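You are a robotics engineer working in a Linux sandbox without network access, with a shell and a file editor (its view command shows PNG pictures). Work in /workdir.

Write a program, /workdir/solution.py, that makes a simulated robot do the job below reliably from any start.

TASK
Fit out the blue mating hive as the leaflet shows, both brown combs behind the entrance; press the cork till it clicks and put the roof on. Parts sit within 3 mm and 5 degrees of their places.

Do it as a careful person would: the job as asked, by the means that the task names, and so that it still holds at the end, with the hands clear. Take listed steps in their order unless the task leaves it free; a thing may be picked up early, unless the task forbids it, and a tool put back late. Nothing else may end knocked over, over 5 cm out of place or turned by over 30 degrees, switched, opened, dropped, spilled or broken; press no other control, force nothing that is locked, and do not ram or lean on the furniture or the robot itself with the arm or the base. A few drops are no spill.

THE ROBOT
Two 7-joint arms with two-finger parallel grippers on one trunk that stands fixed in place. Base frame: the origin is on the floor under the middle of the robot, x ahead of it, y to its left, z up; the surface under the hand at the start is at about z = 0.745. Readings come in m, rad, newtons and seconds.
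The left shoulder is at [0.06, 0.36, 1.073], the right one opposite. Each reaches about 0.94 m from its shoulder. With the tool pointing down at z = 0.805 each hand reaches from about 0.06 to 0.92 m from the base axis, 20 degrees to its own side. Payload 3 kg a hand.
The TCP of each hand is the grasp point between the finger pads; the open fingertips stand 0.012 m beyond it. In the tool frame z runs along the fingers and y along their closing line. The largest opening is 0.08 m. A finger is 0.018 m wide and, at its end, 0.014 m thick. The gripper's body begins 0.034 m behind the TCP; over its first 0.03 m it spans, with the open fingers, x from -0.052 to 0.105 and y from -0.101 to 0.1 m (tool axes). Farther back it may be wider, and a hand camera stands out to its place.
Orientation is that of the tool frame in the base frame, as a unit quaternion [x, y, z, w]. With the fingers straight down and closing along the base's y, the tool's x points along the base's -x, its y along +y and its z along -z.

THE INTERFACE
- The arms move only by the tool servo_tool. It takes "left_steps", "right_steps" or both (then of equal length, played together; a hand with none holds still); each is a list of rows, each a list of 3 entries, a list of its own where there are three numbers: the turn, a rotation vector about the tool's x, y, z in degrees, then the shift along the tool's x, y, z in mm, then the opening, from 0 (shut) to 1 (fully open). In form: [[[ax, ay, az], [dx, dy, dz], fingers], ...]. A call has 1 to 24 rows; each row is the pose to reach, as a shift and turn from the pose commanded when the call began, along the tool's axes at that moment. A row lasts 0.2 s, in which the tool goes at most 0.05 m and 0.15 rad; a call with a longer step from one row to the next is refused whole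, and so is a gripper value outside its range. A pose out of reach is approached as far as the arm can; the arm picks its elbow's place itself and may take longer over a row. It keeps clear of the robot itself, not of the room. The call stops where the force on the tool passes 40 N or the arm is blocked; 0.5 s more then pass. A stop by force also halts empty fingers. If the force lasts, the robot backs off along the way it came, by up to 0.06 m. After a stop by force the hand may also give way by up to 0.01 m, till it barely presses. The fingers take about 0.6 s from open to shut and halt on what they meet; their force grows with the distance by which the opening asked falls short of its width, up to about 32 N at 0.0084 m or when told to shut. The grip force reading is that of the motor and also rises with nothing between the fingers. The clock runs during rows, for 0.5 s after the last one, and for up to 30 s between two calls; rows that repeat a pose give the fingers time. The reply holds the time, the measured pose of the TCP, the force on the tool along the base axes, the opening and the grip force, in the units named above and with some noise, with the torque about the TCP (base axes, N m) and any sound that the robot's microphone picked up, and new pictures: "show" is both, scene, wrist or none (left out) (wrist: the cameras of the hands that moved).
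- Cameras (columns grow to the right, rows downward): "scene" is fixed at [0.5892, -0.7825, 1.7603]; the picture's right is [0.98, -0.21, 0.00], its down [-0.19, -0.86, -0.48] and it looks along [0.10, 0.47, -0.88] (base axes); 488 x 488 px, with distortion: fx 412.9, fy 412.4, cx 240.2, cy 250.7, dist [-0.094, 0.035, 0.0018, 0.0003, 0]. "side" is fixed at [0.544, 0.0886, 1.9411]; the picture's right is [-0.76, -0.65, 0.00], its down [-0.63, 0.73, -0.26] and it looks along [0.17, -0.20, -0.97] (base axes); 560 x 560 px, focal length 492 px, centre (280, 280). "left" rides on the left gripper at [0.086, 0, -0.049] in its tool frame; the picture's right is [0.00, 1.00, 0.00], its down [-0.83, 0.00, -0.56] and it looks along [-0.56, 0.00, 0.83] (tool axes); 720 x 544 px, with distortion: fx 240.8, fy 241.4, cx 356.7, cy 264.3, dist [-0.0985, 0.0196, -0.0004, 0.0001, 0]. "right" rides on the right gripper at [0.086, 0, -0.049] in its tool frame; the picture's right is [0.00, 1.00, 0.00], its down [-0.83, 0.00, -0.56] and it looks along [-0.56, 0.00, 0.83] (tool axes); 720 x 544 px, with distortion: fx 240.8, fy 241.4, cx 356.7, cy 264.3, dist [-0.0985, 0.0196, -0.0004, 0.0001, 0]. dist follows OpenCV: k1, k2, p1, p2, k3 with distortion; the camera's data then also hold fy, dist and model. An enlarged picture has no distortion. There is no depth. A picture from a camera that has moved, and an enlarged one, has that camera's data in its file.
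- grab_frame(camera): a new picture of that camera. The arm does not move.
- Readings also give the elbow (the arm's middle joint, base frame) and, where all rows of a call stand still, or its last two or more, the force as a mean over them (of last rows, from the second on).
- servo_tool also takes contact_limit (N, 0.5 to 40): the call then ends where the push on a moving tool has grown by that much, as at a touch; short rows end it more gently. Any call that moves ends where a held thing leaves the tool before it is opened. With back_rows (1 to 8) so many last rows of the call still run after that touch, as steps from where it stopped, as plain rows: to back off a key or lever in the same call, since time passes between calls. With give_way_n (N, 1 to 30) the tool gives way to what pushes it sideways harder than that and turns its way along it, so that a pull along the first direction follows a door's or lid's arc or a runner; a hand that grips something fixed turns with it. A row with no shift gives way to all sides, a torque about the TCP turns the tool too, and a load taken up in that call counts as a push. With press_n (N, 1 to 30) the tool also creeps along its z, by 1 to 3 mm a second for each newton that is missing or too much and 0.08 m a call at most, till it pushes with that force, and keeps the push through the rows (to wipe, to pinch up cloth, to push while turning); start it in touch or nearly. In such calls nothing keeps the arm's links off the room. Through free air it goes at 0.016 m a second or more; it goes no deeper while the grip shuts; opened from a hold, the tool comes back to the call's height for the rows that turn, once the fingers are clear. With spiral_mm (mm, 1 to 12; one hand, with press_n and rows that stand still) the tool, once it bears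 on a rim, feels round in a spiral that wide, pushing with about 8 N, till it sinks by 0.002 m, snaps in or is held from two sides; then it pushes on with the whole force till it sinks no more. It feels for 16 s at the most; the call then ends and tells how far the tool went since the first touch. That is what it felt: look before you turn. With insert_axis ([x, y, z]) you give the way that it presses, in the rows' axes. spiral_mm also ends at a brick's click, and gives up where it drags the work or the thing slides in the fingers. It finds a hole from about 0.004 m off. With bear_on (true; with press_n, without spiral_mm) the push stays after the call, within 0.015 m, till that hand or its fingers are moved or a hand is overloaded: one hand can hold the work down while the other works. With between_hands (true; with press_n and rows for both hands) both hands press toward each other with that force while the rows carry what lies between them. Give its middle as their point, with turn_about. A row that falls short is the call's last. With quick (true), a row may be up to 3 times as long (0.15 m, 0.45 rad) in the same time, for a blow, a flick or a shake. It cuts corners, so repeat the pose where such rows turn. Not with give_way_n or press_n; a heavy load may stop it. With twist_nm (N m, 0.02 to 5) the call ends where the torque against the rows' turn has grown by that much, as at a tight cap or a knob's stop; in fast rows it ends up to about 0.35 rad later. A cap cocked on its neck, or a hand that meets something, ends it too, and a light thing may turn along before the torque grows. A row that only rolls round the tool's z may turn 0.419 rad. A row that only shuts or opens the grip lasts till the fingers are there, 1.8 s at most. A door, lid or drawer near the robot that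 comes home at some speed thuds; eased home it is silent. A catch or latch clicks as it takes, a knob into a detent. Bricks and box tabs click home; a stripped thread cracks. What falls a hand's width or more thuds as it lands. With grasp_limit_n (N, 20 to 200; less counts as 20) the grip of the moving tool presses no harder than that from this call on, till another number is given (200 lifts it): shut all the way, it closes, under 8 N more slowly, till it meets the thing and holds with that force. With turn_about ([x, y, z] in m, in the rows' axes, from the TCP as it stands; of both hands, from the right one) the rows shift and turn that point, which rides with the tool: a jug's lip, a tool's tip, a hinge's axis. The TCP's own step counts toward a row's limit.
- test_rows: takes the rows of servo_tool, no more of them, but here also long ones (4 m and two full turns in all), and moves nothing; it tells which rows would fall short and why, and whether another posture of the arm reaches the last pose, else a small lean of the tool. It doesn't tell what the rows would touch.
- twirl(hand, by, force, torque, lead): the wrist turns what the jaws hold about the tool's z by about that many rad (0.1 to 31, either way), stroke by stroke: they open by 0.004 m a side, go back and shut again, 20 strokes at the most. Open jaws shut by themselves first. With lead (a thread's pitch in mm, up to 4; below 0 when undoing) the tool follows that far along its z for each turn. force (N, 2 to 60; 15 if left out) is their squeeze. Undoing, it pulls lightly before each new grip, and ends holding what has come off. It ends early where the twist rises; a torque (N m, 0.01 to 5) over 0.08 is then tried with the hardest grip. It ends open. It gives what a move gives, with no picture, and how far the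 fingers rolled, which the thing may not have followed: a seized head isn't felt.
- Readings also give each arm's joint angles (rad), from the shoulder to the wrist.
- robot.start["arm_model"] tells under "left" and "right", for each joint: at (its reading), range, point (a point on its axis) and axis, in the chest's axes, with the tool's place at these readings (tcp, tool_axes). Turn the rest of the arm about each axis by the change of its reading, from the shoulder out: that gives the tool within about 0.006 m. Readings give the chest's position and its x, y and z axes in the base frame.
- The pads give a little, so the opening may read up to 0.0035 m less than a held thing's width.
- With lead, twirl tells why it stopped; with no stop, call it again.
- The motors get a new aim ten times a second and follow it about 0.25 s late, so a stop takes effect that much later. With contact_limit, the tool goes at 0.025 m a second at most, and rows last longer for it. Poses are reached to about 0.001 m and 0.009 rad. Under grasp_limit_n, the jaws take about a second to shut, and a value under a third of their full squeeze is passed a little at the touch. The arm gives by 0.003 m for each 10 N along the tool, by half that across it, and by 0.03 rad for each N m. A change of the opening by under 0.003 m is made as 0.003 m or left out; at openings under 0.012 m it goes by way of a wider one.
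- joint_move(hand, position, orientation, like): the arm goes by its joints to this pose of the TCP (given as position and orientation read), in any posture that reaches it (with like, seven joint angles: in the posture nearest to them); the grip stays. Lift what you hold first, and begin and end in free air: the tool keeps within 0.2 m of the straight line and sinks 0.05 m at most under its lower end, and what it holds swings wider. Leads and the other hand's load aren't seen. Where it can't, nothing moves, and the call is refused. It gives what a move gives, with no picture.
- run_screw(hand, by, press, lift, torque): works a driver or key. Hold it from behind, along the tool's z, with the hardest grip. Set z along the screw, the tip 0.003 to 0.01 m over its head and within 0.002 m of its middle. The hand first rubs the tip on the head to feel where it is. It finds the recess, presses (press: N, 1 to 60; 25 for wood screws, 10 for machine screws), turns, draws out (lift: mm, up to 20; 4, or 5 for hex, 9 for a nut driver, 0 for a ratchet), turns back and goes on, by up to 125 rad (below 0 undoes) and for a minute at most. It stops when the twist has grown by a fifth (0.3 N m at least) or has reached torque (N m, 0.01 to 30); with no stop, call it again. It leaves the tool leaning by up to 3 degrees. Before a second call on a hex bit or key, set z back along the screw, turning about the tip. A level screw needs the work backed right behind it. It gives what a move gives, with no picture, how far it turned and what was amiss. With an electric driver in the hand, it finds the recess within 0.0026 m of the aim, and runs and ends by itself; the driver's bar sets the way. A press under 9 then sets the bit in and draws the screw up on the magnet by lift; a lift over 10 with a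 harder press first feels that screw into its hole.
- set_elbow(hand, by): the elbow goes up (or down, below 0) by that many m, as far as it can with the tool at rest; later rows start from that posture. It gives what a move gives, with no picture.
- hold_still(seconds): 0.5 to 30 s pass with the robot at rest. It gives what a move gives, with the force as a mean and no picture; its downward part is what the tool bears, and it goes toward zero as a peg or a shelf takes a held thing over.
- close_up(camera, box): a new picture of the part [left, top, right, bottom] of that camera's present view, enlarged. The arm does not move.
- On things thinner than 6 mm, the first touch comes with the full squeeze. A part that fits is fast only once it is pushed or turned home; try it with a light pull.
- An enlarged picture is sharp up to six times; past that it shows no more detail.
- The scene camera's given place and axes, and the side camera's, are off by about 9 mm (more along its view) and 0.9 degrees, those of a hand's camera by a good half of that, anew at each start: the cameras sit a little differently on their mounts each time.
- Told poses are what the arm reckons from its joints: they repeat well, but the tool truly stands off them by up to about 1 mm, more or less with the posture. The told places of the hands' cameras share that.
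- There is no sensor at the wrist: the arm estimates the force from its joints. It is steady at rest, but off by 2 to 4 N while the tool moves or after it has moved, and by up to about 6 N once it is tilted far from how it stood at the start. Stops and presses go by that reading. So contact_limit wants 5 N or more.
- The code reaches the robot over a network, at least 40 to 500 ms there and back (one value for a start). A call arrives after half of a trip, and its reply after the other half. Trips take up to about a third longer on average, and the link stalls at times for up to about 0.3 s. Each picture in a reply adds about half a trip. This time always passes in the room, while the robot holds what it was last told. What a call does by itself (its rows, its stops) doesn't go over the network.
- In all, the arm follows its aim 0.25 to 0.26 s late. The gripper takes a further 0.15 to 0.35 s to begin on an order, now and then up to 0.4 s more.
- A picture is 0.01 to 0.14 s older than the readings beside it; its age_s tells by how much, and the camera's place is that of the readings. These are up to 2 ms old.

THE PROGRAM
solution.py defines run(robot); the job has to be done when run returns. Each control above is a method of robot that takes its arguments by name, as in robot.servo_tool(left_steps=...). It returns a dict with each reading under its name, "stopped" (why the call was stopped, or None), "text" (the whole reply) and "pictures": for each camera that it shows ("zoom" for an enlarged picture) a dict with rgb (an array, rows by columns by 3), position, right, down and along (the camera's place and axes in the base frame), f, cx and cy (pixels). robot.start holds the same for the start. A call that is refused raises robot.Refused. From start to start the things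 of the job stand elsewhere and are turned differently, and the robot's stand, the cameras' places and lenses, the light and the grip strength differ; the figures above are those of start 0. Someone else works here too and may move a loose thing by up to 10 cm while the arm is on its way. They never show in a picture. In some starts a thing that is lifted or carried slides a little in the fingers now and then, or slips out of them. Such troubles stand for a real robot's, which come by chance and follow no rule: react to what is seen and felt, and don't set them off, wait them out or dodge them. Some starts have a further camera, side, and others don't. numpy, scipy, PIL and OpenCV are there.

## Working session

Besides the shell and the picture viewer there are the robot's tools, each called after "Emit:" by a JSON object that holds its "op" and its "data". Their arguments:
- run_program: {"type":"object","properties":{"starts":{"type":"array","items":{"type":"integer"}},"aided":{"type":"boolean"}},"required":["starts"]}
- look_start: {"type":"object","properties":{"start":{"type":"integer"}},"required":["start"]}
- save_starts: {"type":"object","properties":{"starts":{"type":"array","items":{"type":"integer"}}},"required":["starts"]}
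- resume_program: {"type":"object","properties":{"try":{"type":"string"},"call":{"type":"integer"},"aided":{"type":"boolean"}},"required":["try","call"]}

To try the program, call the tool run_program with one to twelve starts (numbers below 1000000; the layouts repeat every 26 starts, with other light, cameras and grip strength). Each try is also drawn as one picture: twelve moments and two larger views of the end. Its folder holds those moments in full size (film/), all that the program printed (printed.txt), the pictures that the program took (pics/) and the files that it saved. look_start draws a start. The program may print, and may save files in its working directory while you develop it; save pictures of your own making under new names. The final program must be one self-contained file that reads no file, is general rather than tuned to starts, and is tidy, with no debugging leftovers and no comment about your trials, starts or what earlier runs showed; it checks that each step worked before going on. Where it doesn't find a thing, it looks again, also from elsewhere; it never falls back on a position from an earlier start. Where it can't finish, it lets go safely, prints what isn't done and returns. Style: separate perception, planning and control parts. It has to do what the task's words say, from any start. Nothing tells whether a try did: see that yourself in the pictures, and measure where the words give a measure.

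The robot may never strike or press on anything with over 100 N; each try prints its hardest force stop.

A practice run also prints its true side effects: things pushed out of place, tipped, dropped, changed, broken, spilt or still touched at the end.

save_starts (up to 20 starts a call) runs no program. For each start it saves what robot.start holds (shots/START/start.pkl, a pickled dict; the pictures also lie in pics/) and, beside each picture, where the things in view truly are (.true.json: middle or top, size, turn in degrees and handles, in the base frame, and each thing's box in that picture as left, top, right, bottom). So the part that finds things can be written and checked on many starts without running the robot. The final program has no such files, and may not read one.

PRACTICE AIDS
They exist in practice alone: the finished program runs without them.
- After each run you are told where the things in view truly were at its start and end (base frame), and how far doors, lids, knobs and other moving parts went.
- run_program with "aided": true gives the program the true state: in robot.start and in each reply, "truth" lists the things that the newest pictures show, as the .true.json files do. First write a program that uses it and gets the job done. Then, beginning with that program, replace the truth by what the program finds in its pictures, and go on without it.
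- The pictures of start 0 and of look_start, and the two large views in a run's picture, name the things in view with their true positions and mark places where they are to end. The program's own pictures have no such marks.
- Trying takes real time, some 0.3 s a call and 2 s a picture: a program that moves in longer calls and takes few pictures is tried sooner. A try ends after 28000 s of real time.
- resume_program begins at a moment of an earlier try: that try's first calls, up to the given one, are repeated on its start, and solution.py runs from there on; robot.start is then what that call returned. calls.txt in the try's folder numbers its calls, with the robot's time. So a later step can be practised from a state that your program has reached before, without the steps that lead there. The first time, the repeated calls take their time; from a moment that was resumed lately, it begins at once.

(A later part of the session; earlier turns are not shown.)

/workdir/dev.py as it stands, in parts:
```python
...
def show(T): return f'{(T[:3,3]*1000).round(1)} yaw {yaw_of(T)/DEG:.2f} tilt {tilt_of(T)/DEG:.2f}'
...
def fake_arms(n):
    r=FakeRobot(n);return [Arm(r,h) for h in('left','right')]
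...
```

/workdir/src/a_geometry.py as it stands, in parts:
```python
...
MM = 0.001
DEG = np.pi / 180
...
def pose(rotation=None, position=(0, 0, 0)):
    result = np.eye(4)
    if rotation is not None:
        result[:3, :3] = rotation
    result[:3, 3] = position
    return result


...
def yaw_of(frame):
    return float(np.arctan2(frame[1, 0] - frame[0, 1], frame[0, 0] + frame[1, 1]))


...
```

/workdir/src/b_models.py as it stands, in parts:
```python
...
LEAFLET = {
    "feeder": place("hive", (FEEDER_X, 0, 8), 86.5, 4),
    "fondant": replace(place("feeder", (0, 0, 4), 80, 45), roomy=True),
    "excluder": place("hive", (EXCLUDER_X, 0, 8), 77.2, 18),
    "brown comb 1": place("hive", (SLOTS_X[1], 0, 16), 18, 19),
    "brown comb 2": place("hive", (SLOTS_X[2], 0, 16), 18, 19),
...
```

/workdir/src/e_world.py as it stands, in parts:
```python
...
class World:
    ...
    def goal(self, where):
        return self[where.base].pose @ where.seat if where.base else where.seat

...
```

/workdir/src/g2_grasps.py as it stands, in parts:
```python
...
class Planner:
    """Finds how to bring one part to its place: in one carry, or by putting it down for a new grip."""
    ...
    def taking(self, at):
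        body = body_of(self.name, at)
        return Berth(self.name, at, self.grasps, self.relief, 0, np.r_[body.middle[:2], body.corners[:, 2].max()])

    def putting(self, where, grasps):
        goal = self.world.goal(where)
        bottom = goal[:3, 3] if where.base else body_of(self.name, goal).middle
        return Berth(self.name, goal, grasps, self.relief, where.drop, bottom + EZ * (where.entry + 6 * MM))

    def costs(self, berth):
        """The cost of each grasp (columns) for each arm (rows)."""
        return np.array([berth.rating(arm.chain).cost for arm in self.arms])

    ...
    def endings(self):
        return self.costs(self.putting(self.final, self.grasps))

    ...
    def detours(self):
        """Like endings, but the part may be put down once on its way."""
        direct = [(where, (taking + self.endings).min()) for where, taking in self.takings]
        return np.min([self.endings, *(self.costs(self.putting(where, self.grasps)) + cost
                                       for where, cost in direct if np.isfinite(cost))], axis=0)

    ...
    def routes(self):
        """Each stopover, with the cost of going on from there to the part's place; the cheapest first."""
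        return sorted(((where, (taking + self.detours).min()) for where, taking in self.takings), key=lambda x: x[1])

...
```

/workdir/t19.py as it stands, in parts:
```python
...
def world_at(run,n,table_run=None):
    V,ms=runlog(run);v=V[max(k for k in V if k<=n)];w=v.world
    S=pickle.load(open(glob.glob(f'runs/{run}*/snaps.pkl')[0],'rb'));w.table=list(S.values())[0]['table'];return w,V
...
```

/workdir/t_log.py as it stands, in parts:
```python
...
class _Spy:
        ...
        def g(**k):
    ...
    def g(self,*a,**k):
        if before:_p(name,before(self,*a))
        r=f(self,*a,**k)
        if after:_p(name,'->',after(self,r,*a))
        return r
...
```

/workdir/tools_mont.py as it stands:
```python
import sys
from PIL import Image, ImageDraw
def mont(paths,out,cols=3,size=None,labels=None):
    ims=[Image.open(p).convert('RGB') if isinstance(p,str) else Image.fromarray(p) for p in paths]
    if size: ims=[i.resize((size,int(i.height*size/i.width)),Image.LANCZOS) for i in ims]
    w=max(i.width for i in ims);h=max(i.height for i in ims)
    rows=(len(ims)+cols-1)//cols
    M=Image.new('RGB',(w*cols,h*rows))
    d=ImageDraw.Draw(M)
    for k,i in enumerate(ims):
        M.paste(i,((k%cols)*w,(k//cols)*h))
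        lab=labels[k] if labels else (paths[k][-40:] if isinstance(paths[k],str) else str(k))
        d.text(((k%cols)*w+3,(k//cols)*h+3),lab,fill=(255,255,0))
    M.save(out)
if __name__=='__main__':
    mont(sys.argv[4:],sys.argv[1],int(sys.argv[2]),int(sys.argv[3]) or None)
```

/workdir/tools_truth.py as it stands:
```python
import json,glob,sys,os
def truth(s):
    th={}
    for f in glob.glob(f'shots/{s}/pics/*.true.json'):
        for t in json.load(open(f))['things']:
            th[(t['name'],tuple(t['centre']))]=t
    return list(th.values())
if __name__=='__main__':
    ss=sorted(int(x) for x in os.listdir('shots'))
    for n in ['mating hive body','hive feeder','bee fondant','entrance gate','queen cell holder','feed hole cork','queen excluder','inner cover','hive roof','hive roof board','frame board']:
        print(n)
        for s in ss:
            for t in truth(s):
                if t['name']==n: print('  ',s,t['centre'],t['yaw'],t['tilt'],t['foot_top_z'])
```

```bash
cd /workdir && cat src/g4_tight.py src/g1_room.py
```

```text
# ======================================================================================
# Planning, part 5: drawing a part out of a tight spot by a rough grasp, and setting it down
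# ======================================================================================

DRAW = 60 * MM      # this far the part is drawn back along the fingers before it is lifted
SURE_DRAW = 4.0     # a rough grasp that costs more is the last resort


def rough_grasps(body, turn):
    """Grasps with the tool turned like this, by which the jaws would shut on two opposite spots of a thing."""
    solid, into = body.solid, inverse(turn) @ body.pose
    skin = apply(into, solid.skin(solid.radius / 20))
    sturdy = Solid(piece for piece in solid.pieces if piece.material not in DELICATE)
    delicate = sturdy.gaps(solid.skin(solid.radius / 20), 1 * MM) > 0.5 * MM
    tips = np.vstack([apply(into, solid.skin(solid.radius / 4))[:, ::2] + (0, depth * MM) for depth in (0, 5)])
    tips = np.unique(np.round(tips / (2 * MM)), axis=0) * 2 * MM
    aside, behind = np.abs(skin[:, 0] - tips[:, :1]), tips[:, 1:] - skin[:, 2]
    lane = (aside < 9.5 * MM) & (behind > -1 * MM)
    pad = (aside < 6.5 * MM) & (behind > 2.5 * MM) & (behind < 18 * MM)
    for k in np.flatnonzero(pad.any(1)):
        low, high = skin[lane[k], 1].min(), skin[lane[k], 1].max()
        touched = [pad[k] & (np.abs(skin[:, 1] - end) < 1.2 * MM) for end in (low, high)]
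        if touched[0].any() and touched[1].any() and 2 * MM < high - low < 60 * MM:
            spots = [skin[side] for side in touched]
            skew = norm((spots[0].mean(0) - spots[1].mean(0))[::2]) / (high - low)
            if skew < 0.5:
                hold = inverse(into) @ shift(tips[k, 0], (low + high) / 2, tips[k, 1] - 11.8 * MM)
                shallow = ramp(tips[k, 1] - max(spot[:, 2].min() for spot in spots), 9 * MM, 3 * MM)
                gently = delicate[touched[0] | touched[1]].any()
                yield Grasp(hold, high - low, high - low + 7 * MM, 4 * skew + 2 * shallow + 5 * gently, DRAW, 1.0,
                            20 if gently else 200)


@functools.lru_cache(maxsize=None)
def slabs_of(*pieces):
    """Boxes that hold these pieces and all behind them: the low and the high corner across, and the front."""
    slabs = []
    for piece in pieces:
        skin, extent = Solid([piece]).skin(2 * MM), -np.inf
        for front in np.arange(piece.points[:, 2].max(), piece.points[:, 2].min() + 0.1 * MM, -4 * MM):
            part = skin[skin[:, 2] > front - 4.1 * MM, :2]
            if np.ptp(part, axis=0).sum() > extent + 3 * MM:
                slabs.append([None, None, front])
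                extent = np.ptp(part, axis=0).sum()
            slabs[-1][:2] = part.min(0), part.max(0)
    return slabs


class Shaft:
    """How deep the gripper, turned one way, can come in along its fingers, at each place across them."""
    CELL, HALF = np.array([1, 2]) * MM, np.array([230, 130])
    ACROSS = (np.stack(np.indices(2 * HALF), -1) - HALF) * CELL

    def __init__(self, turn, obstacles):
        self.into, fingers = inverse(turn), finger_solid(0).pieces
        depths = ((TABLE - turn[2, 3] - self.ACROSS @ turn[2, :2]) / turn[2, 2]).astype(np.float32)
        local = apply(self.into, obstacles)
        np.minimum.at(depths, self.cells(local), local[:, 2].astype(np.float32))
        self.palm, *self.fingers = (functools.reduce(np.minimum, (self.sunk(depths, *slab) for slab in slabs_of(*part)))
                                    for part in (PALM.pieces, fingers[:3], fingers[3:]))

    def cells(self, local):
        cells = np.clip(np.rint(local[..., :2] / self.CELL).astype(int) + self.HALF, 0, 2 * self.HALF - 1)
        return cells[..., 0], cells[..., 1]

    def sunk(self, depths, low, high, front):
        low, high = np.floor(low / self.CELL).astype(int), np.ceil(high / self.CELL).astype(int)
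        return np.roll(cv2.erode(depths, np.ones(high - low + 1), anchor=(0, 0)), -low, (0, 1)) - front

    def free(self, points, opening, margin=0.0):
        """Whether the TCP can come to these points, also if it is off by the margin."""
        result = True
        for aside in {-margin, margin}:
            local = apply(self.into, points) + (aside, 0, 0.5 * MM + margin / 2)
            spread = np.multiply.outer(opening / 2, EY)
            for depths, offset in ((self.palm, 0), (self.fingers[0], -spread), (self.fingers[1], spread)):
                result = result & (depths[self.cells(local + offset)] > local[..., 2])
        return result


class Nook:
    """The surroundings of a thing that is hard to get at, and the ways in which the nearest tool may be turned."""

    def __init__(self, world, arms, name, failed):
        self.body = body = world[name]
        others = world.without(name, *world.riders(name))
        self.relief, self.arm = Relief(others), min(arms, key=lambda arm: arm.chain.span(body.middle))
        self.others = [other for other in others if norm(other.middle - body.middle) < other.solid.radius + 0.25]
        skins = np.vstack([np.empty((0, 3)), *(apply(other.pose, other.solid.skin(3 * MM)) for other in self.others)])
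        self.obstacles = skins[(np.linalg.norm(skins - body.middle, axis=1) < 0.25) & (skins[:, 2] > TABLE + 4 * MM)]
        turns = np.array([tool_pose(body.middle, heading) @ pose(rot(EY, lean))
                          for heading in headings_of(world) for lean in np.arange(-42, 43, 6) * DEG])
        self.turns = [(turn, strain + 2 * sum(angle_between(turn, body.pose @ old.hold) < 20 * DEG for old in failed))
                      for turn, strain in zip(turns, self.arm.chain.strain(turns)) if strain < np.inf]

    def can_come(self, tool, opening, *onward):
        """Whether the arm can come down behind this pose, and reach it and the further ones."""
        back = tool @ shift(z=-DRAW)
        return (self.relief.gripper_rise(back[None], opening, 1)[0] <= 0
                and self.arm.chain.reaches(np.array([at_least(back, CARRY_LEVEL), tool, *onward]), self.relief).all())

    def can_draw(self, grasp):
        """Whether the thing has room to come out along the fingers, and to be lifted from there."""
        body = self.body
        tools = np.array([body.pose @ grasp.hold @ shift(z=-back) for back in np.linspace(0, DRAW, 5)])
        load = apply(inverse(grasp.hold), body.solid.skin(body.solid.radius / 8))
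        return (self.relief.rise(tools[-1:], load, 2)[0] <= 0 and self.can_come(tools[0], grasp.opening)
                and least_gap(apply_all(tools[1:], load), self.others) > -2 * MM)


def plan_drawing_out(world, arms, name, failed):
    """The best rough grasp of a thing, as a leg with no place to go to; or None."""
    nook, body, legs = Nook(world, arms, name, failed), world[name], []
    for turn, strain in nook.turns:
        grasps = list(rough_grasps(body, turn))
        if grasps:
            shaft, points = Shaft(turn, nook.obstacles), apply(body.pose, [grasp.hold[:3, 3] for grasp in grasps])
            widths, openings = np.array([(grasp.width, grasp.opening) for grasp in grasps]).T
            free = shaft.free(points, widths) & shaft.free(points, openings)
            costs = strain + 2 * ~shaft.free(points, openings, 2 * MM)
            legs += [Leg(grasps[k].cost + costs[k], nook.arm, grasps[k], body.pose, None) for k in np.flatnonzero(free)]
    return next((leg for leg in sorted(legs, key=lambda leg: leg.cost) if nook.can_draw(leg.grasp)), None)


@dataclass
class Shove:
    """A push with the side of a fingertip, or of both: the tool's pose behind the thing, and its way from there."""
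    cost: float
    arm: object
    tool: np.ndarray
    opening: float
    way: np.ndarray


def shoves_along(nook, turn, ways, costs):
    """The best few pushes of a thing along these ways with the tool turned like this."""
    body, radius, step = nook.body, nook.body.solid.radius, 2 * MM
    skin = apply(body.pose, body.solid.skin(2 * MM))
    shaft, touching = Shaft(turn, nook.obstacles), Shaft(turn, skin)
    which, aside, height, finger = (grid.ravel() for grid in np.meshgrid(
        np.arange(len(ways)), np.linspace(-0.75, 0.75, 19), np.array([2, 6, 10]) * MM, (-1, 0, 1)))
    ahead, left, lengths = unit(ways)[which], np.cross(EZ, unit(ways))[which], np.linalg.norm(ways, axis=1)[which]
    closing, openings = turn[:3, 1], WIDEST * np.abs(finger)
    costs = (costs[which] + 4 * np.abs(aside) + height / (6 * MM) + 0.5 * np.abs(finger)
             + 3 * np.abs((ahead @ closing) * (left @ closing)))
    tips = np.r_[body.middle[:2], skin[:, 2].min() + 9 * MM * norm(turn[:2, 2])] + height[:, None] * EZ
    lanes = (tips + radius * aside[:, None] * left - 11.8 * MM * turn[:3, 2]
             - (WIDEST / 2 + 7.5 * MM) * finger[:, None] * closing)

    def free(depths, chosen, along, margin):
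        points = lanes[chosen, None] + along[..., None] * ahead[chosen, None]
        return depths.free(points, openings[chosen, None], margin)
    chosen = np.flatnonzero(free(shaft, slice(None), np.zeros(1), 0)[:, 0])
    run_up = np.arange(-radius - 30 * MM, 0, step)
    first = (~free(touching, chosen, run_up, 1.5 * MM)).argmax(1) - 2
    chosen, starts = chosen[first >= 0], run_up[first[first >= 0]]
    along = starts[:, None] + np.linspace(0, 1, 22) * (lengths[chosen, None] + 2 * step)
    costs = costs[chosen] + np.where(free(shaft, chosen, along, 0).all(1), 0, np.inf)
    costs += 1.5 * ~free(shaft, chosen, along, 2.5 * MM).all(1)
    for k in np.argsort(costs)[:min(np.isfinite(costs).sum(), 3)]:
        start, end = lanes[chosen[k]] + along[k, [0, -1], None] * ahead[chosen[k]]
        yield Shove(costs[k], nook.arm, pose(turn[:3, :3], start), openings[chosen[k]], end - start)


def plan_shove(world, arms, name, failed):
    """The best push of a thing into more room, or None."""
    nook, best = Nook(world, arms, name, failed), None
    ways, costs = ways_out(world, nook.arm, name, (0.02, 0.045, 0.08))
    for turn, strain in sorted(nook.turns, key=lambda option: option[1]):
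        hopeful = costs + strain < (best.cost if best else np.inf)
        for shove in shoves_along(nook, turn, ways[hopeful], costs[hopeful] + strain) if hopeful.any() else ():
            if (not best or shove.cost < best.cost) and nook.can_come(
                    shove.tool, shove.opening, moved(shove.tool, shove.way)):
                best = shove
    return best


def plan_clearing(world, arms, name, failed):
    """A neighbour without which a thing could be drawn or pushed out, and a leg that lifts it; or None."""
    def way_to(other):
        return norm(world[other].middle - world[name].middle)
    loose = [other for other in world.bodies if other in LEAFLET and other != name and world.root(other) != "hive"
             and KINDS[other].rests and not KINDS[other].lid and way_to(other) < 0.16]
    for other in sorted(loose, key=way_to)[:3]:
        trial, lift = world.copy(), Planner(world, arms, other, LEAFLET[other]).lifting()
        trial.take(other)
        leg = lift and plan_drawing_out(trial, arms, name, failed)
        if lift and ((leg and leg.cost <= SURE_DRAW) or plan_shove(trial, arms, name, failed)):
            return other, lift
    return None


def plan_setting_down(planner, arm):
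    """The tool's pose that sets the part in the hand down, tilted as it is, where it can best be taken on from."""
    load, options, rated = arm.load, [], []
    for turn in np.arange(0, 360, 30) * DEG:
        turned = rot(EZ, turn) @ load.pose[:3, :3]
        for at, cost in level_poses(planner.world, planner.relief, [arm], load.solid, turned):
            tool = moved(at, EZ * 1.5 * MM) @ inverse(arm.held.pose)
            rise = max(float(planner.relief.gripper_rise(tool[None], arm.grasp.opening, 1)[0]), 0)
            cost += min(arm.chain.strain(tool[None])[0], 9) + rise / (2 * MM)
            options.append((cost, at, moved(tool, EZ * rise)))
    for cost, at, tool in sorted(options, key=lambda option: option[0]):
        if arm.chain.reaches(np.array([tool, at_least(tool, CARRY_LEVEL)]), planner.relief).all():
            taking = planner.costs(planner.taking(at))
            if (taking + planner.endings).min() < REGRASP_COST:
                return tool
            rated.append((cost + min((taking + planner.detours).min(), 30), tool))
    if not rated:
        raise Setback(f"there is no room to set the {load.name} down")
    return min(rated, key=lambda option: option[0])[1]
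# ======================================================================================
# Planning, part 2: room to move and places to look from
# ======================================================================================

EASY_SPAN = 0.775       # up to this far from its shoulder, a hand can point straight down


class Relief:
    """The height of what stands on the table, on a millimetre grid."""
    CORNER, SIZE = np.array([0.3, -1.0]), np.array([900, 1800])

    def __init__(self, bodies):
        self.heights, self.widened, self.rooms = np.full(self.SIZE, TABLE, np.float32), {}, {}
        for body in bodies:
            for piece in body.solid.pieces:
                self.add(piece, body.pose)

    def cells(self, points):
        return np.clip(np.rint((points[..., :2] - self.CORNER) / MM).astype(int), 0, self.SIZE - 1)

    def add(self, piece, at):
        cells = self.cells(apply(at, piece.points))
        window = tuple(slice(low, high + 1) for low, high in zip(cells.min(0), cells.max(0)))
        grid = np.stack(np.mgrid[window], axis=-1) * MM + self.CORNER
        normals = piece.normals @ at[:3, :3].T
        under = normals[:, 2] < -1e-6
        levels = ((piece.offsets + normals @ at[:3, 3] - grid @ normals[:, :2].T)
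                  / np.where(under, normals[:, 2], np.maximum(normals[:, 2], 1e-6)))
        top, bottom = levels[..., ~under].min(2), levels[..., under].max(2)
        self.heights[window] = np.maximum(self.heights[window], np.where(top >= bottom, top, 0))

    def under(self, points, margin_mm=0, sign=1):
        """The greatest height (times the sign) within a margin of each point."""
        if (margin_mm, sign) not in self.widened:
            shape = cv2.MORPH_ELLIPSE if margin_mm < 10 else cv2.MORPH_RECT
            kernel = cv2.getStructuringElement(shape, (2 * margin_mm + 1,) * 2)
            self.widened[margin_mm, sign] = cv2.dilate(sign * self.heights, kernel)
        cells = self.cells(points)
        return self.widened[margin_mm, sign][cells[..., 0], cells[..., 1]]

    def rise(self, frames, points, margin_mm):
        """How far each frame has to go up for its points to be clear."""
        placed = apply_all(frames, points)
        return (self.under(placed, margin_mm) - placed[..., 2]).max(1)

    def gripper_rise(self, tools, opening, margin_mm):
        fingers = self.rise(tools, finger_solid(round(opening / MM)).skin(3 * MM), margin_mm)
        return np.maximum(fingers, self.rise(tools, PALM.skin(11 * MM), margin_mm + 4) + 1 * MM) + margin_mm * MM / 2

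    def hides(self, eyes, target):
        """From which of these points the target can't be seen."""
        sight = target + np.linspace(0.06, 1, 40)[:, None, None] * (eyes - target)
        return (self.under(sight) > sight[..., 2]).any(0)

    def room(self, points, height):
        """How far each point lies from anything that is higher than this."""
        if height not in self.rooms:
            clear = (self.heights <= TABLE + height).astype(np.uint8)
            self.rooms[height] = cv2.distanceTransform(clear, cv2.DIST_L2, 5) * MM
        cells = self.cells(points)
        return self.rooms[height][cells[..., 0], cells[..., 1]]

    def crowding(self, points):
        """How much of the table around each point is taken up by things that stand higher than the boards."""
        taken = np.argwhere(self.heights[::4, ::4] > TABLE + 2 * BOARD) * 4 * MM + self.CORNER
        spread = np.linalg.norm(points[..., None, :2] - taken, axis=-1) / (45 * MM)
        return np.exp(-spread ** 2 / 2).sum(-1) * (4 / 45) ** 2 / (2 * np.pi)


def poses_at(turn, spots):
    poses = np.tile(turn, (len(spots), 1, 1))
    poses[:, :3, 3] += spots
    return poses


def remoteness(arms, points):
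    """A cost for points that grows toward the end of these arms' reach."""
    return sum(ramp(arm.chain.span(points), 0.68, 0.88) for arm in arms)


def awkwardness(relief, arm, points):
    """A cost for places to take a thing from."""
    return (3 * ramp(relief.room(points, 2 * BOARD), 0.12, 0) + 12 * relief.crowding(points)
            + 2 * remoteness([arm], points) + 40 * np.maximum(arm.chain.span(points) - EASY_SPAN + 0.02, 0))


def scattered(spots, costs, count=4):
    """The indices of the best spots that lie well apart."""
    for _ in range(count):
        if np.isfinite(costs).any():
            yield costs.argmin()
            costs = np.where(np.linalg.norm(spots - spots[costs.argmin()], axis=1) < 70 * MM, np.inf, costs)


def level_poses(world, relief, arms, solid, turn):
    """Poses of a thing, turned like this, on some of the roomiest level spots; with the cost of each spot."""
    spots = world.table_spots()
    spots[:, 2] = relief.under(spots)
    spots = spots[spots[:, 2] < TABLE + BOARD + 2 * MM]
    costs = (2 * remoteness(arms, spots) + 3 * ramp(relief.room(spots, 2 * BOARD), 0.14, 0)
             + 2 * ramp(world.overhang(spots), -0.06, 0))
    poses = poses_at(set_down(solid, pose(turn) @ shift(*-solid.centre), 0), spots)
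    footprints = apply_all(poses, solid.skin(solid.radius / 5))
    level = ((relief.under(footprints, 12).max(1) < spots[:, 2] + 1.5 * MM)
             & (-relief.under(footprints, 12, -1).max(1) > spots[:, 2] - 1.5 * MM))
    return [(poses[k], costs[k]) for k in scattered(spots, np.where(level, costs, np.inf))]


def safe_level(arm, tools, ceiling):
    """The height that the TCP has to keep for the gripper, turned like these, and its load to pass over everything."""
    points = [PALM.points, finger_solid(round(max(arm.width, arm.opening) / MM)).points]
    if arm.held:
        points.append(arm.held.corners)
    tools = np.array(tools)
    return ceiling + float((tools[:, 2, 3] - apply_all(tools, np.vstack(points))[..., 2].min(1)).max())


def at_least(tool, level):
    return moved(tool, EZ * max(level - tool[2, 3], 0))


def viewpoint(arm, target, heading, height, ceiling, relief=None):
    """A tool pose in reach from which the camera sees the target, as nearly as may be from that side and height."""
    tools, costs = [], []
    for turn, ahead, aside, scale in itertools.product(np.arange(-180, 180, 20) * DEG, (0.4, 0.15, 0.7),
                                                       (0, -0.45, 0.45, -0.9, 0.9), (1, 1.4, 1.9)):
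        eye = target + rot(EZ, heading + turn) @ np.array([-ahead, aside, 1]) * height * scale
        tools.append(tool_pose(eye, heading + turn) @ shift(*-CAMERA_ON_TOOL[:3, 3]))
        costs.append(abs(turn) * 1.5 + abs(ahead - 0.4) * 2 + abs(aside) * 1.5 + (scale - 1) * 2)
    tools, costs = np.array(tools), np.array(costs)
    tools[:, 2, 3] = np.maximum(tools[:, 2, 3], safe_level(arm, tools[:1], ceiling))
    if relief:
        costs += 3 * relief.hides(apply_all(tools, CAMERA_ON_TOOL[None, :3, 3])[:, 0], target)
    if arm.held:
        eye = CAMERA_ON_TOOL[:3, 3]
        sights = np.einsum("nij,ni->nj", tools[:, :3, :3], target - tools[:, :3, 3]) - eye
        costs += 5 * (cast(eye, unit(sights), [arm.held])[3] >= 0)
    costs += arm.chain.strain(tools) / 2 + np.where(tools[:, 0, 3] < 0.4, np.inf, 0)
    ranked = np.argsort(costs)[:min(np.isfinite(costs).sum(), 60)]
    return next(iter(tools[ranked[arm.chain.reaches(tools[ranked])]]), None) if len(ranked) else None


def watches(tool, target):
    """Whether the camera has this point well in view from a distance."""
    seen = apply(inverse(tool @ CAMERA_ON_TOOL), target)
    return 0.33 < seen[2] < 0.6 and abs(seen[0]) < 0.5 * seen[2] and -0.6 * seen[2] < seen[1] < 0.1 * seen[2]


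def watching_pose(arm, target, facing, ceiling):
    """A pose on the arm's own side from which it sees the target from low down, best along the facing line."""
    tools, costs = [], []
    for azimuth, way in itertools.product(np.arange(60, 131, 10) * DEG, (0.35, 0.42)):
        heading = np.copysign(azimuth, arm.chain.shoulder[1]) + np.pi
        sight = rot(EZ, heading) @ EX
        tool = tool_pose(np.r_[(target - way * sight)[:2], 0], heading, sight - EZ)
        tools.append(at_least(tool, safe_level(arm, [tool], ceiling + 50 * MM)))
        costs.append(abs(azimuth - 100 * DEG) + 5 * way - 2 * abs(sight @ facing))
    tools = np.array(tools)
    own_side = np.sign(arm.chain.shoulder[1]) * tools[:, 1, 3] > -0.15
    costs = np.where(arm.chain.reaches(tools) & own_side & (tools[:, 0, 3] > 0.45), costs, np.inf)
    return tools[costs.argmin()] if np.isfinite(costs.min()) else None


def in_the_way(other, start, goal):
    """Whether an idle arm stands near, or on the wrong side of, the working hand's way."""
    way = np.linspace(start[:3, 3], goal[:3, 3], 12) - other.aim[:3, 3]
    side = np.sign(other.chain.shoulder[1])
    return np.linalg.norm(way[:, :2], axis=1).min() < 0.26 or (side * way[:, 1]).max() > -0.15


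def parking_pose(arm):
    return tool_pose(arm.chain.shoulder + (0.56, np.copysign(0.26, arm.chain.shoulder[1]), 0.04), 0)
```

```bash
cd /workdir && cat t19.py dev.py | head -80; cat t23.py; cat src/f_kinematics.py
```

```text
from dev import *
from t12 import settle
def world_at(run,n,table_run=None):
    V,ms=runlog(run);v=V[max(k for k in V if k<=n)];w=v.world
    S=pickle.load(open(glob.glob(f'runs/{run}*/snaps.pkl')[0],'rb'));w.table=list(S.values())[0]['table'];return w,V
def showshove(s): return 'NONE' if s is None else f'{s.arm.side[0]} c={s.cost:.1f} o={s.opening} at {(s.tool[:3,3]*1000).round()} lean {lean_of(s.tool)/DEG:.0f} hd {heading_of(s.tool)/DEG:.0f} way {(s.way*1000).round()}'
if __name__=='__main__':
  for run,n,st in (('027',256,7),('019',244,8)):
    w,V=world_at(run,n);arms=fake_arms(st);print(show(w['cell holder'].pose),apply(inverse(w['frame board'].pose),w['cell holder'].middle))
    t=time.time();l=plan_drawing_out(w,arms,'cell holder',[]);print('draw',l and l.cost,time.time()-t)
    t=time.time();print('shove',showshove(plan_shove(w,arms,'cell holder',[])),time.time()-t)
    w.take('cork')
    t=time.time();print('shove, no cork',showshove(plan_shove(w,arms,'cell holder',[])),time.time()-t)
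"""development helpers: load the source parts, draw overlays, fit shape parameters"""
import glob,json,os,pickle,sys,time
from PIL import Image, ImageDraw
from tools_mont import mont
for _f in sorted(glob.glob('/workdir/src/*.py')): exec(compile(open(_f).read(),_f,'exec'))
from base import load
np.set_printoptions(suppress=True,linewidth=170,precision=3)
TOLD=pose(np.array([[0,1,0],[-0.8275,0,-0.5614],[-0.5614,0,0.8275]]).T,(0.08635,0,-0.0484))
def picview(path,mount,opening=0.08):
    v=View(load(path),mount)
    v.tool=v.told@inverse(TOLD)
    if opening is not None: v.robot_parts=[Body('gripper',gripper_solid(opening),v.tool)]
    return v
def draw(view,bodies,others=(),scale=1,edges=True,crop=False):
    im=cv2.resize(view.rgb,None,fx=scale,fy=scale,interpolation=cv2.INTER_CUBIC).copy();allp=[]
    for b in bodies:
        s=outline(b,view,[o for o in list(bodies)+list(others) if o is not b and o.name!=b.name],1500)
        if not len(s.local): continue
        px=view.project(apply(b.pose,s.local));allp.append(px)
        off,w=find_edges(view,px,s,3)
        for p,o,ww in zip(px,off,w):
            c=(0,255,0) if abs(o)<1.3 and ww>0.3 else (255,0,255)
            cv2.circle(im,tuple(int(round(a*16)) for a in (p*scale-0.5)),12,c,-1,cv2.LINE_AA,4)
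    if crop and allp:
        a=np.vstack(allp)*scale;lo=np.maximum(a.min(0)-20,0).astype(int);hi=(a.max(0)+20).astype(int);im=im[lo[1]:hi[1],lo[0]:hi[0]]
    return im
def show(T): return f'{(T[:3,3]*1000).round(1)} yaw {yaw_of(T)/DEG:.2f} tilt {tilt_of(T)/DEG:.2f}'
def showm(m): return f'{(m.error[:3]*1000).round(2)} {(m.error[3:]/DEG).round(3)}'
NAMES={'hive':'mating hive body','frame board':'frame board','roof board':'hive roof board','feeder':'hive feeder','fondant':'bee fondant','excluder':'queen excluder','gate':'entrance gate','inner cover':'inner cover','cell holder':'queen cell holder','cork':'feed hole cork','roof':'hive roof','brown':'brown comb frame','yellow':'yellow foundation frame'}
from tools_truth import truth
EXTRA={(1,'roof board'):(.773,.157,-73),(1,'frame board'):(.73,-.545,-90),(2,'roof board'):(.805,.155,-82),(4,'roof board'):(.772,.133,-85),(8,'roof board'):(.85,.27,-90),(8,'frame board'):(.78,-.445,-90),(9,'roof board'):(.791,.234,-87),(9,'frame board'):(.735,-.433,-87),(10,'frame board'):(.78,-.445,-90),(3,'frame board'):(.735,-.499,-91),(4,'frame board'):(.73,-.545,-90)}
def true_of(s,name):
    r=[t for t in truth(s) if t['name']==NAMES[name if name in NAMES else name.split()[0]]]
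    if not r: x,y,a=EXTRA[s,name];r=[dict(centre=[x,y,.79 if name=='frame board' else .751],yaw=a,tilt=0)]
    return r
def miss(s,name,T):
    m=apply(T,KINDS[name].solid.centre);t=min(true_of(s,name),key=lambda t:norm(m-t['centre']))
    per=360/KINDS[name].spins;dy=(np.arctan2(T[1,0],T[0,0])/DEG-t['yaw']+per/2)%per-per/2
    return (m-t['centre'])*1000,dy,tilt_of(T)/DEG-t['tilt']
def sm(s,name,T):
    d,y,t=miss(s,name,T);return f'({d[0]:.1f},{d[1]:.1f},{d[2]:.1f}|{y:.0f},{t:.0f})'
def survey_log(s):
    log=pickle.load(open(glob.glob(f'runs/00[89]_start{s}/log.pkl')[0],'rb'));ms={h:Mount((4*MM,4*MM,8*MM),.6*DEG) for h in('left','right')};V=[]
    for l in log:
        v=View(l,ms[l['side']]);v.robot_parts=[Body('gripper',gripper_solid(.08),v.told@inverse(CAMERA_ON_TOOL))];V.append(v)
    return V,ms
SS=(0,1,2,3,4,5,7,8,9,10)
def calibrated(s,cache={}):
    V,ms=survey_log(s);f=f'v/cal{s}.pkl'
    if not os.path.exists(f):
        t=true_of(s,'hive')[0];res={}
        for side,idx in(('right',(2,3,4)),('left',(7,8,9))):
            e=Estimate(body_of('hive',upright(*t['centre'][:2],TABLE,t['yaw']*DEG)@at_mm(0,12.5,0)),doubt(15,.05,.02,5))
            for _ in range(3): fit([e],[V[i] for i in idx],(),(12,8,5,3,2,1.2,.7,.6),[ms[side]],200)
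            res[side]=ms[side].error
        pickle.dump((res,e.body.pose),open(f,'wb'))
    res,T=pickle.load(open(f,'rb'))
    for k in ms: ms[k].error=res[k]
    return V,ms,body_of('hive',T)
def upright_truth(s,name):
    return [upright(*t['centre'],t['yaw']*DEG)@shift(*-KINDS[name].solid.centre) for t in true_of(s,name) if t['tilt']<5]
def known(s):
    return {n:body_of(n,T) for n,T in pickle.load(open(f'v/w{s}.pkl','rb')).items()}

def at_mm(x,y,z): return shift(x*MM,y*MM,z*MM)
class FakeRobot:
    def __init__(s,n): s.start=pickle.load(open(f'shots/{n}/start.pkl','rb'))
"""synthetic: a part lying at random near its stand"""
from t19 import *
name=sys.argv[1];w0,V=world_at('027',256);arms=fake_arms(7);B=w0['frame board'].pose;K=KINDS[name]
w0.bases.pop(name,None)
if name=='gate':
    w0.take('inner cover');w0.put('cell holder',w0.goal(STANDS[KINDS['cell holder']][0]));w0.bases['cell holder']='frame board'
def sample(rng):
    while True:
        a,r=rng.uniform(0,2*np.pi),rng.uniform(30,70)*MM;home=w0.goal(STANDS[K][0])[:3,3]
        up=K.rests[rng.integers(len(K.rests))] if name!='gate' else [-EY,-EY,EX][rng.integers(3)]
        T=pose(rot(EZ,rng.uniform(0,7))@align(up,EZ),home+rot(EZ,a)@EX*r)@shift(*-K.solid.centre)
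        p=apply(inverse(B),apply(T,K.solid.centre));T=set_down(K.solid,T,TABLE+(BOARD if (abs(p[:2])<(.14,.135)).all() else 0)+.0001)
        if clearance(body_of(name,T),w0.without())>-.0003: return T
for seed in eval(sys.argv[2]):
    w=w0.copy();w.put(name,sample(np.random.default_rng(seed)));h=inverse(B)@w[name].pose
    out=f'{seed} {(apply(h,K.solid.centre)*1000).round()} ax {h[:3,2].round(1)}:';t=time.time()
    for rep in range(5):
        l=Planner(w,arms,name,LEAFLET[name]).from_table([])
        if l: out+=f' GRASP c={l.cost:.0f}';break
        leg=plan_drawing_out(w,arms,name,[]);c=leg.cost if leg else np.inf
        if c>4 and (s:=plan_shove(w,arms,name,[])):
            out+=f' shove({c:.1f}|c={s.cost:.1f} o={s.opening} lean {lean_of(s.tool)/DEG:.0f} {(s.way@B[:3,:3]*1000).round()[:2]})';w.put(name,moved(w[name].pose,s.way*(1-.004/norm(s.way))))
        elif c>4 and (cl:=plan_clearing(w,arms,name,[])): out+=f' clear({cl[0]},{c:.1f})';w.take(cl[0])
        elif leg: out+=f' DRAW c={c:.1f}';break
        else: out+=' STUCK';break
    print(out,f'{time.time()-t:.0f}s',flush=True)
# ======================================================================================
# Planning, part 1: what the arms can reach, and paths for the tool
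# ======================================================================================

DOWN = np.diag([-1.0, 1, -1])
MOST_TWIST = 150 * DEG


def wrap(angle):
    return (angle + np.pi) % (2 * np.pi) - np.pi


def tool_pose(position, heading, direction=-EZ):
    """The tool pointing in a direction; at heading 0 and straight down, its camera looks ahead."""
    return pose(align(-EZ, direction) @ rot(EZ, heading) @ DOWN, position)


def heading_of(tools):
    return np.arctan2(-tools[..., 1, 0] - tools[..., 0, 1], tools[..., 1, 1] - tools[..., 0, 0])


def lean_of(tools):
    return np.arccos(np.clip(-tools[..., 2, 2], -1, 1))


def capped(vectors, longest):
    return vectors * np.minimum(1, longest / np.maximum(np.linalg.norm(vectors, axis=-1, keepdims=True), 1e-9))


class Chain:
    """The joints of one arm."""

    def __init__(self, start, side):
        model, chest = start["arm_model"][side], pose(np.array(start["chest axes"]).T, start["chest position"])
        self.points, self.axes = apply(chest, model["point"]), unit(np.array(model["axis"]) @ chest[:3, :3].T)
        self.tool = chest @ pose(Rotation.from_matrix(np.array(model["tool_axes"]).T).as_matrix(), model["tcp"])
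        self.at, limits = np.array(model["at"]), np.array(model["range"])
        self.low, self.high = limits[:, 0] + 0.1, limits[:, 1] - 0.1
        self.shoulder = self.points[0]
        self.girth = 70 * MM    # how far the middle of the forearm has to stay above things
        self.middle_twist = (heading_of(self.tool) - self.bearing(self.tool[:3, 3])
                             + np.sign(self.axes[6, 2]) * (limits[6].mean() - self.at[6]))

    def bearing(self, points):
        return np.arctan2(points[..., 1] - self.shoulder[1], points[..., 0] - self.shoulder[0])

    def span(self, points):
        return np.linalg.norm((points - self.shoulder)[..., :2], axis=-1)

    def twist(self, tools):
        """How far the wrist's last joint stands off the middle of its range."""
        return wrap(heading_of(tools) - self.bearing(tools[..., :3, 3]) - self.middle_twist)

    def strain(self, tools):
        """A cost for tool poses that grows toward the ends of the arm's range, and is infinite well past them."""
        twist, stretch = np.abs(self.twist(tools)), self.span(tools[..., :3, 3] - 0.2 * tools[..., :3, 2])
        cost = (lean_of(tools) / (38 * DEG)) ** 2 + (twist / (130 * DEG)) ** 4 + 2 * ramp(stretch, 0.73, 0.8)
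        return np.where((twist < MOST_TWIST) & (stretch < 0.8), cost, np.inf)

    def forward(self, joints):
        """The tool's axes and place, and each joint's axis and point, for many postures."""
        turn, offset, axes, points = np.tile(np.eye(3), (len(joints), 1, 1)), np.zeros((len(joints), 3)), [], []
        for axis, point, change in zip(self.axes, self.points, (joints - self.at).T):
            axes.append(turn @ axis)
            points.append(turn @ point + offset)
            turn = turn @ Rotation.from_rotvec(change[:, None] * axis).as_matrix()
            offset = points[-1] - turn @ point
        return turn @ self.tool[:3, :3], turn @ self.tool[:3, 3] + offset, np.stack(axes, 1), np.stack(points, 1)

    def postures(self, tools, spare):
        """Joint angles for these tool poses, pushed out by the spare; and which of the poses they meet."""
        goals = tools[:, :3, 3] + spare * unit(tools[:, :3, 3] - 0.2 * tools[:, :3, 2] - self.shoulder)
        joints = np.tile(self.at, (len(tools), 1))
        joints[:, 0] += np.sign(self.axes[0, 2]) * (self.bearing(goals) - self.bearing(self.tool[:3, 3]))
        joints[:, 6] += np.sign(self.axes[6, 2]) * (self.twist(tools) - self.twist(self.tool))
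        willing = np.array([1, 1, 0.4, 1, 1, 1, 1])
        for _ in range(30):
            turn, place, axes, points = self.forward(np.clip(joints, self.low, self.high, out=joints))
            miss = goals - place
            slant = Rotation.from_matrix(tools[:, :3, :3] @ turn.transpose(0, 2, 1)).as_rotvec()
            jacobian = np.concatenate([np.cross(axes, place[:, None] - points), 0.3 * axes], axis=2) * willing[:, None]
            error = np.hstack([capped(miss, 0.06), 0.3 * capped(slant, 0.2)])
            pull = np.linalg.solve(jacobian.transpose(0, 2, 1) @ jacobian + 3e-4 * np.eye(6), error[..., None])
            joints += capped((jacobian @ pull)[..., 0] * willing, 0.5)
        return joints, (np.linalg.norm(miss, axis=1) < 1 * MM) & (np.linalg.norm(slant, axis=1) < 0.4 * DEG)

    def forearm(self, joints):
        """The middles of some balls that hold the forearm's lower end, which bulges toward the other arm."""
        _, _, axes, points = self.forward(joints)
        inward = axes[:, 5] * -np.sign(self.shoulder[1] * self.axes[5, 1])
        upward = axes[:, 4] * np.sign(self.axes[4] @ (self.points[3] - self.points[5]))
        return np.stack([points[:, 5] + aside * inward + back * upward
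                         for aside, back in ((0, 0), (0.075, 0), (0.06, 0.08), (0.04, 0.16), (0, 0.22))], axis=1)

    def reaches(self, tools, relief=None, spare=6 * MM):
        """Which of these tool poses the arm can take, with some reach to spare and its forearm clear of the relief."""
        joints, met = self.postures(tools, spare)
        if relief:
            balls = self.forearm(joints)
            met &= (balls[..., 2] - relief.under(balls, 50) > self.girth).all(1)
        return met & (np.abs(self.twist(tools)) < MOST_TWIST)

    def sweep(self, start, end, pivot=np.zeros(3)):
        """A way between two tool poses that turns within the wrist's range, the pivot going straight."""
        ends = np.array([start, end])
        first, last = self.twist(ends) + self.bearing(ends[:, :3, 3]) + self.middle_twist

        def at(share):
            direction = (1 - share) * start[:3, 2] + share * end[:3, 2]
            result = tool_pose((1 - share) * apply(start, pivot) + share * apply(end, pivot),
                               first + share * (last - first), direction)
            return result @ shift(*-pivot)
        return at


def eased(way):
    """Rows along a way (a function from 0..1 to poses) that start and end gently."""
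    samples = [way(share) for share in np.linspace(0, 1, 13)]
    strides = 12 * max(max(distance(a, b) / 0.046, angle_between(a, b) / 0.14) for a, b in zip(samples, samples[1:]))
    for count in itertools.count(1):
        speeds = np.minimum(np.minimum(np.arange(1, count + 1), np.arange(count, 0, -1)) / 3, 1)
        if speeds.sum() >= strides:
            return [way(share) for share in np.cumsum(speeds) / speeds.sum()]


def line(start, end):
    return eased(functools.partial(between, start, end))


def creep(start, end, stride):
    """Rows at an even pace."""
    count = int(np.ceil(max(distance(start, end) / stride, angle_between(start, end) / (1.5 * DEG), 1)))
    return [between(start, end, k / count) for k in range(1, count + 1)]
```

```bash
cd /workdir && sed -n 80,110p dev.py; cat > t27.py <<'EOF'
from t19 import *
run,n,st=sys.argv[1],int(sys.argv[2]),int(sys.argv[3]);name=sys.argv[4] if len(sys.argv)>4 else 'gate'
w,V=world_at(run,n);arms=fake_arms(st)
print(show(w[name].pose),w[name].pose[:3,:3].round(2), show(w['hive'].pose))
t=time.time();p=Planner(w,arms,name,LEAFLET[name])
print(len(p.grasps),'grasps')
def desc(g): return f'w={g.width/MM:.0f} tcp={(g.hold[:3,3]/MM).round()} app={g.hold[:3,2].round(2)} cl={g.hold[:3,1].round()}'
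tk=p.costs(p.taking(w[name].pose)).min(0);print('taking',np.isfinite(tk).sum(),'endings',np.isfinite(p.endings.min(0)).sum(),p.endings.min(1),'detours',np.isfinite(p.detours.min(0)).sum())
for where,c in p.routes[:60:1]:
    if np.isfinite(c): 
        pc=p.costs(p.putting(where,p.grasps)).min(0)
        print(where.base,w.goal(where)[:3,:3][2].round(1),(w.goal(where)[:3,3]*1000).round(),f'{yaw_of(w.goal(where))/DEG:.0f}',f'{c:.1f}',f'{(pc+tk).min():.1f}')
print(time.time()-t)
EOF
python3 t27.py 032_start2 245 2
```

```text
        g=G[i];f=relief.rise(T[i:i+1],finger_solid(round(g.opening/MM)).skin(3*MM),1)[0]+.5*MM;p=relief.rise(T[i:i+1],PALM.skin(11*MM),5)[0]+1.5*MM
        rows.append((max(f,p)+(not a)*.05+(not b)*.02,f'w{g.width/MM:.0f} tcp={(g.hold[:3,3]/MM).round().astype(int).tolist()} lean {lean_of(T[i])/DEG:.0f} hd {heading_of(T[i])/DEG:.0f} finger {f/MM:.1f} palm {p/MM:.1f} ik {a} {b}'))
    print(name,arm.side,len(idx),'span %.3f'%arm.chain.span(at[:3,3]));[print('    ',r[1]) for r in sorted(rows)[:3]]
def runlog(run):
    L=pickle.load(open(glob.glob(f'runs/{run}*/log.pkl')[0],'rb'));out={}
    for l in L:
        l['rgb']=cv2.imdecode(l['rgb'],cv2.IMREAD_UNCHANGED);out[l['n']]=l
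    last={l['side']:l['mount'] for l in L};ms={}
    for h in last: ms[h]=Mount((4*MM,4*MM,8*MM),.6*DEG);ms[h].error=last[h].copy()
    V={}
    for n,l in out.items():
        v=View(l,ms[l['side']]);v.tool=v.told@inverse(CAMERA_ON_TOOL);v.robot_parts=[Body('gripper',gripper_solid(l['width']),v.tool)];v.number=n
        v.world=World();v.world.bodies={k:body_of(k,T) for k,T in l['world'].items()};v.world.bases=dict(l['bases'])
        v.load=l['held'] and body_of(l['held'][0],v.tool@l['held'][1]);v.side=l['side'];v.arm_tool=v.tool
        if l.get('other'):
            t,wd,h=l['other'];v.robot_parts.append(Body('gripper',gripper_solid(wd),t))
            if h: v.load=body_of(h[0],t@h[1]);v.arm_tool=t
        if v.load: v.robot_parts.append(v.load)
        v.truth=l.get('truth');V[n]=v
    return V,ms
def fit_shape(build,params,items,mounts=(),free=None,reaches=(2,1.5,1,0.7,0.5,0.5),sd=2):
    """items: list of (Estimate, views, others); all share the solid build(**params)"""
    free=free or list(params);p0=dict(params);params=dict(params)
    for reach_mm in reaches:
        solid=build(**params);D=[]
        for k in free:
            q=dict(params);q[k]+=0.01;D.append((build(**q).points-solid.points)/0.01)
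        D=np.array(D);n=len(free);size=n+6*len(items)+6*len(mounts);M=[];E=solid.points[solid.edge_ends];ab=E[:,1]-E[:,0]
        for i,(e,views,others) in enumerate(items):
            e.body.solid=solid
            for v in views:
[ 680.9 -289.6  762.4] yaw 109.36 tilt 90.45 [[ 0.34 -0.48  0.81]
 [ 0.46 -0.67 -0.59]
 [ 0.82  0.57 -0.01]] [ 706.7 -151.4  744.8] yaw -6.58 tilt 0.18
1073 grasps
taking 10 endings 9 [  inf 0.767] detours 92
frame board [0. 0. 1.] [ 621. -446.  757.] -91 7.5 inf
frame board [-0. -0.  1.] [ 621. -446.  757.] 89 10.1 inf
None [0.  0.9 0.4] [ 664. -566.  759.] -45 17.2 inf
None [0.  0.9 0.4] [ 672. -585.  759.] -90 17.2 inf
None [0.  0.9 0.4] [ 724. -281.  747.] -45 20.0 inf
None [0.  0.9 0.4] [ 664. -604.  759.] -135 20.1 inf
None [0.  0.9 0.4] [ 780. -288.  747.] 0 20.2 inf
None [0.  0.9 0.4] [ 705. -273.  747.] 0 21.3 inf
None [0.  0.9 0.4] [ 686. -281.  747.] 45 21.4 inf
None [0.  0.9 0.4] [ 761. -296.  747.] 45 21.8 inf
5.814796209335327
```

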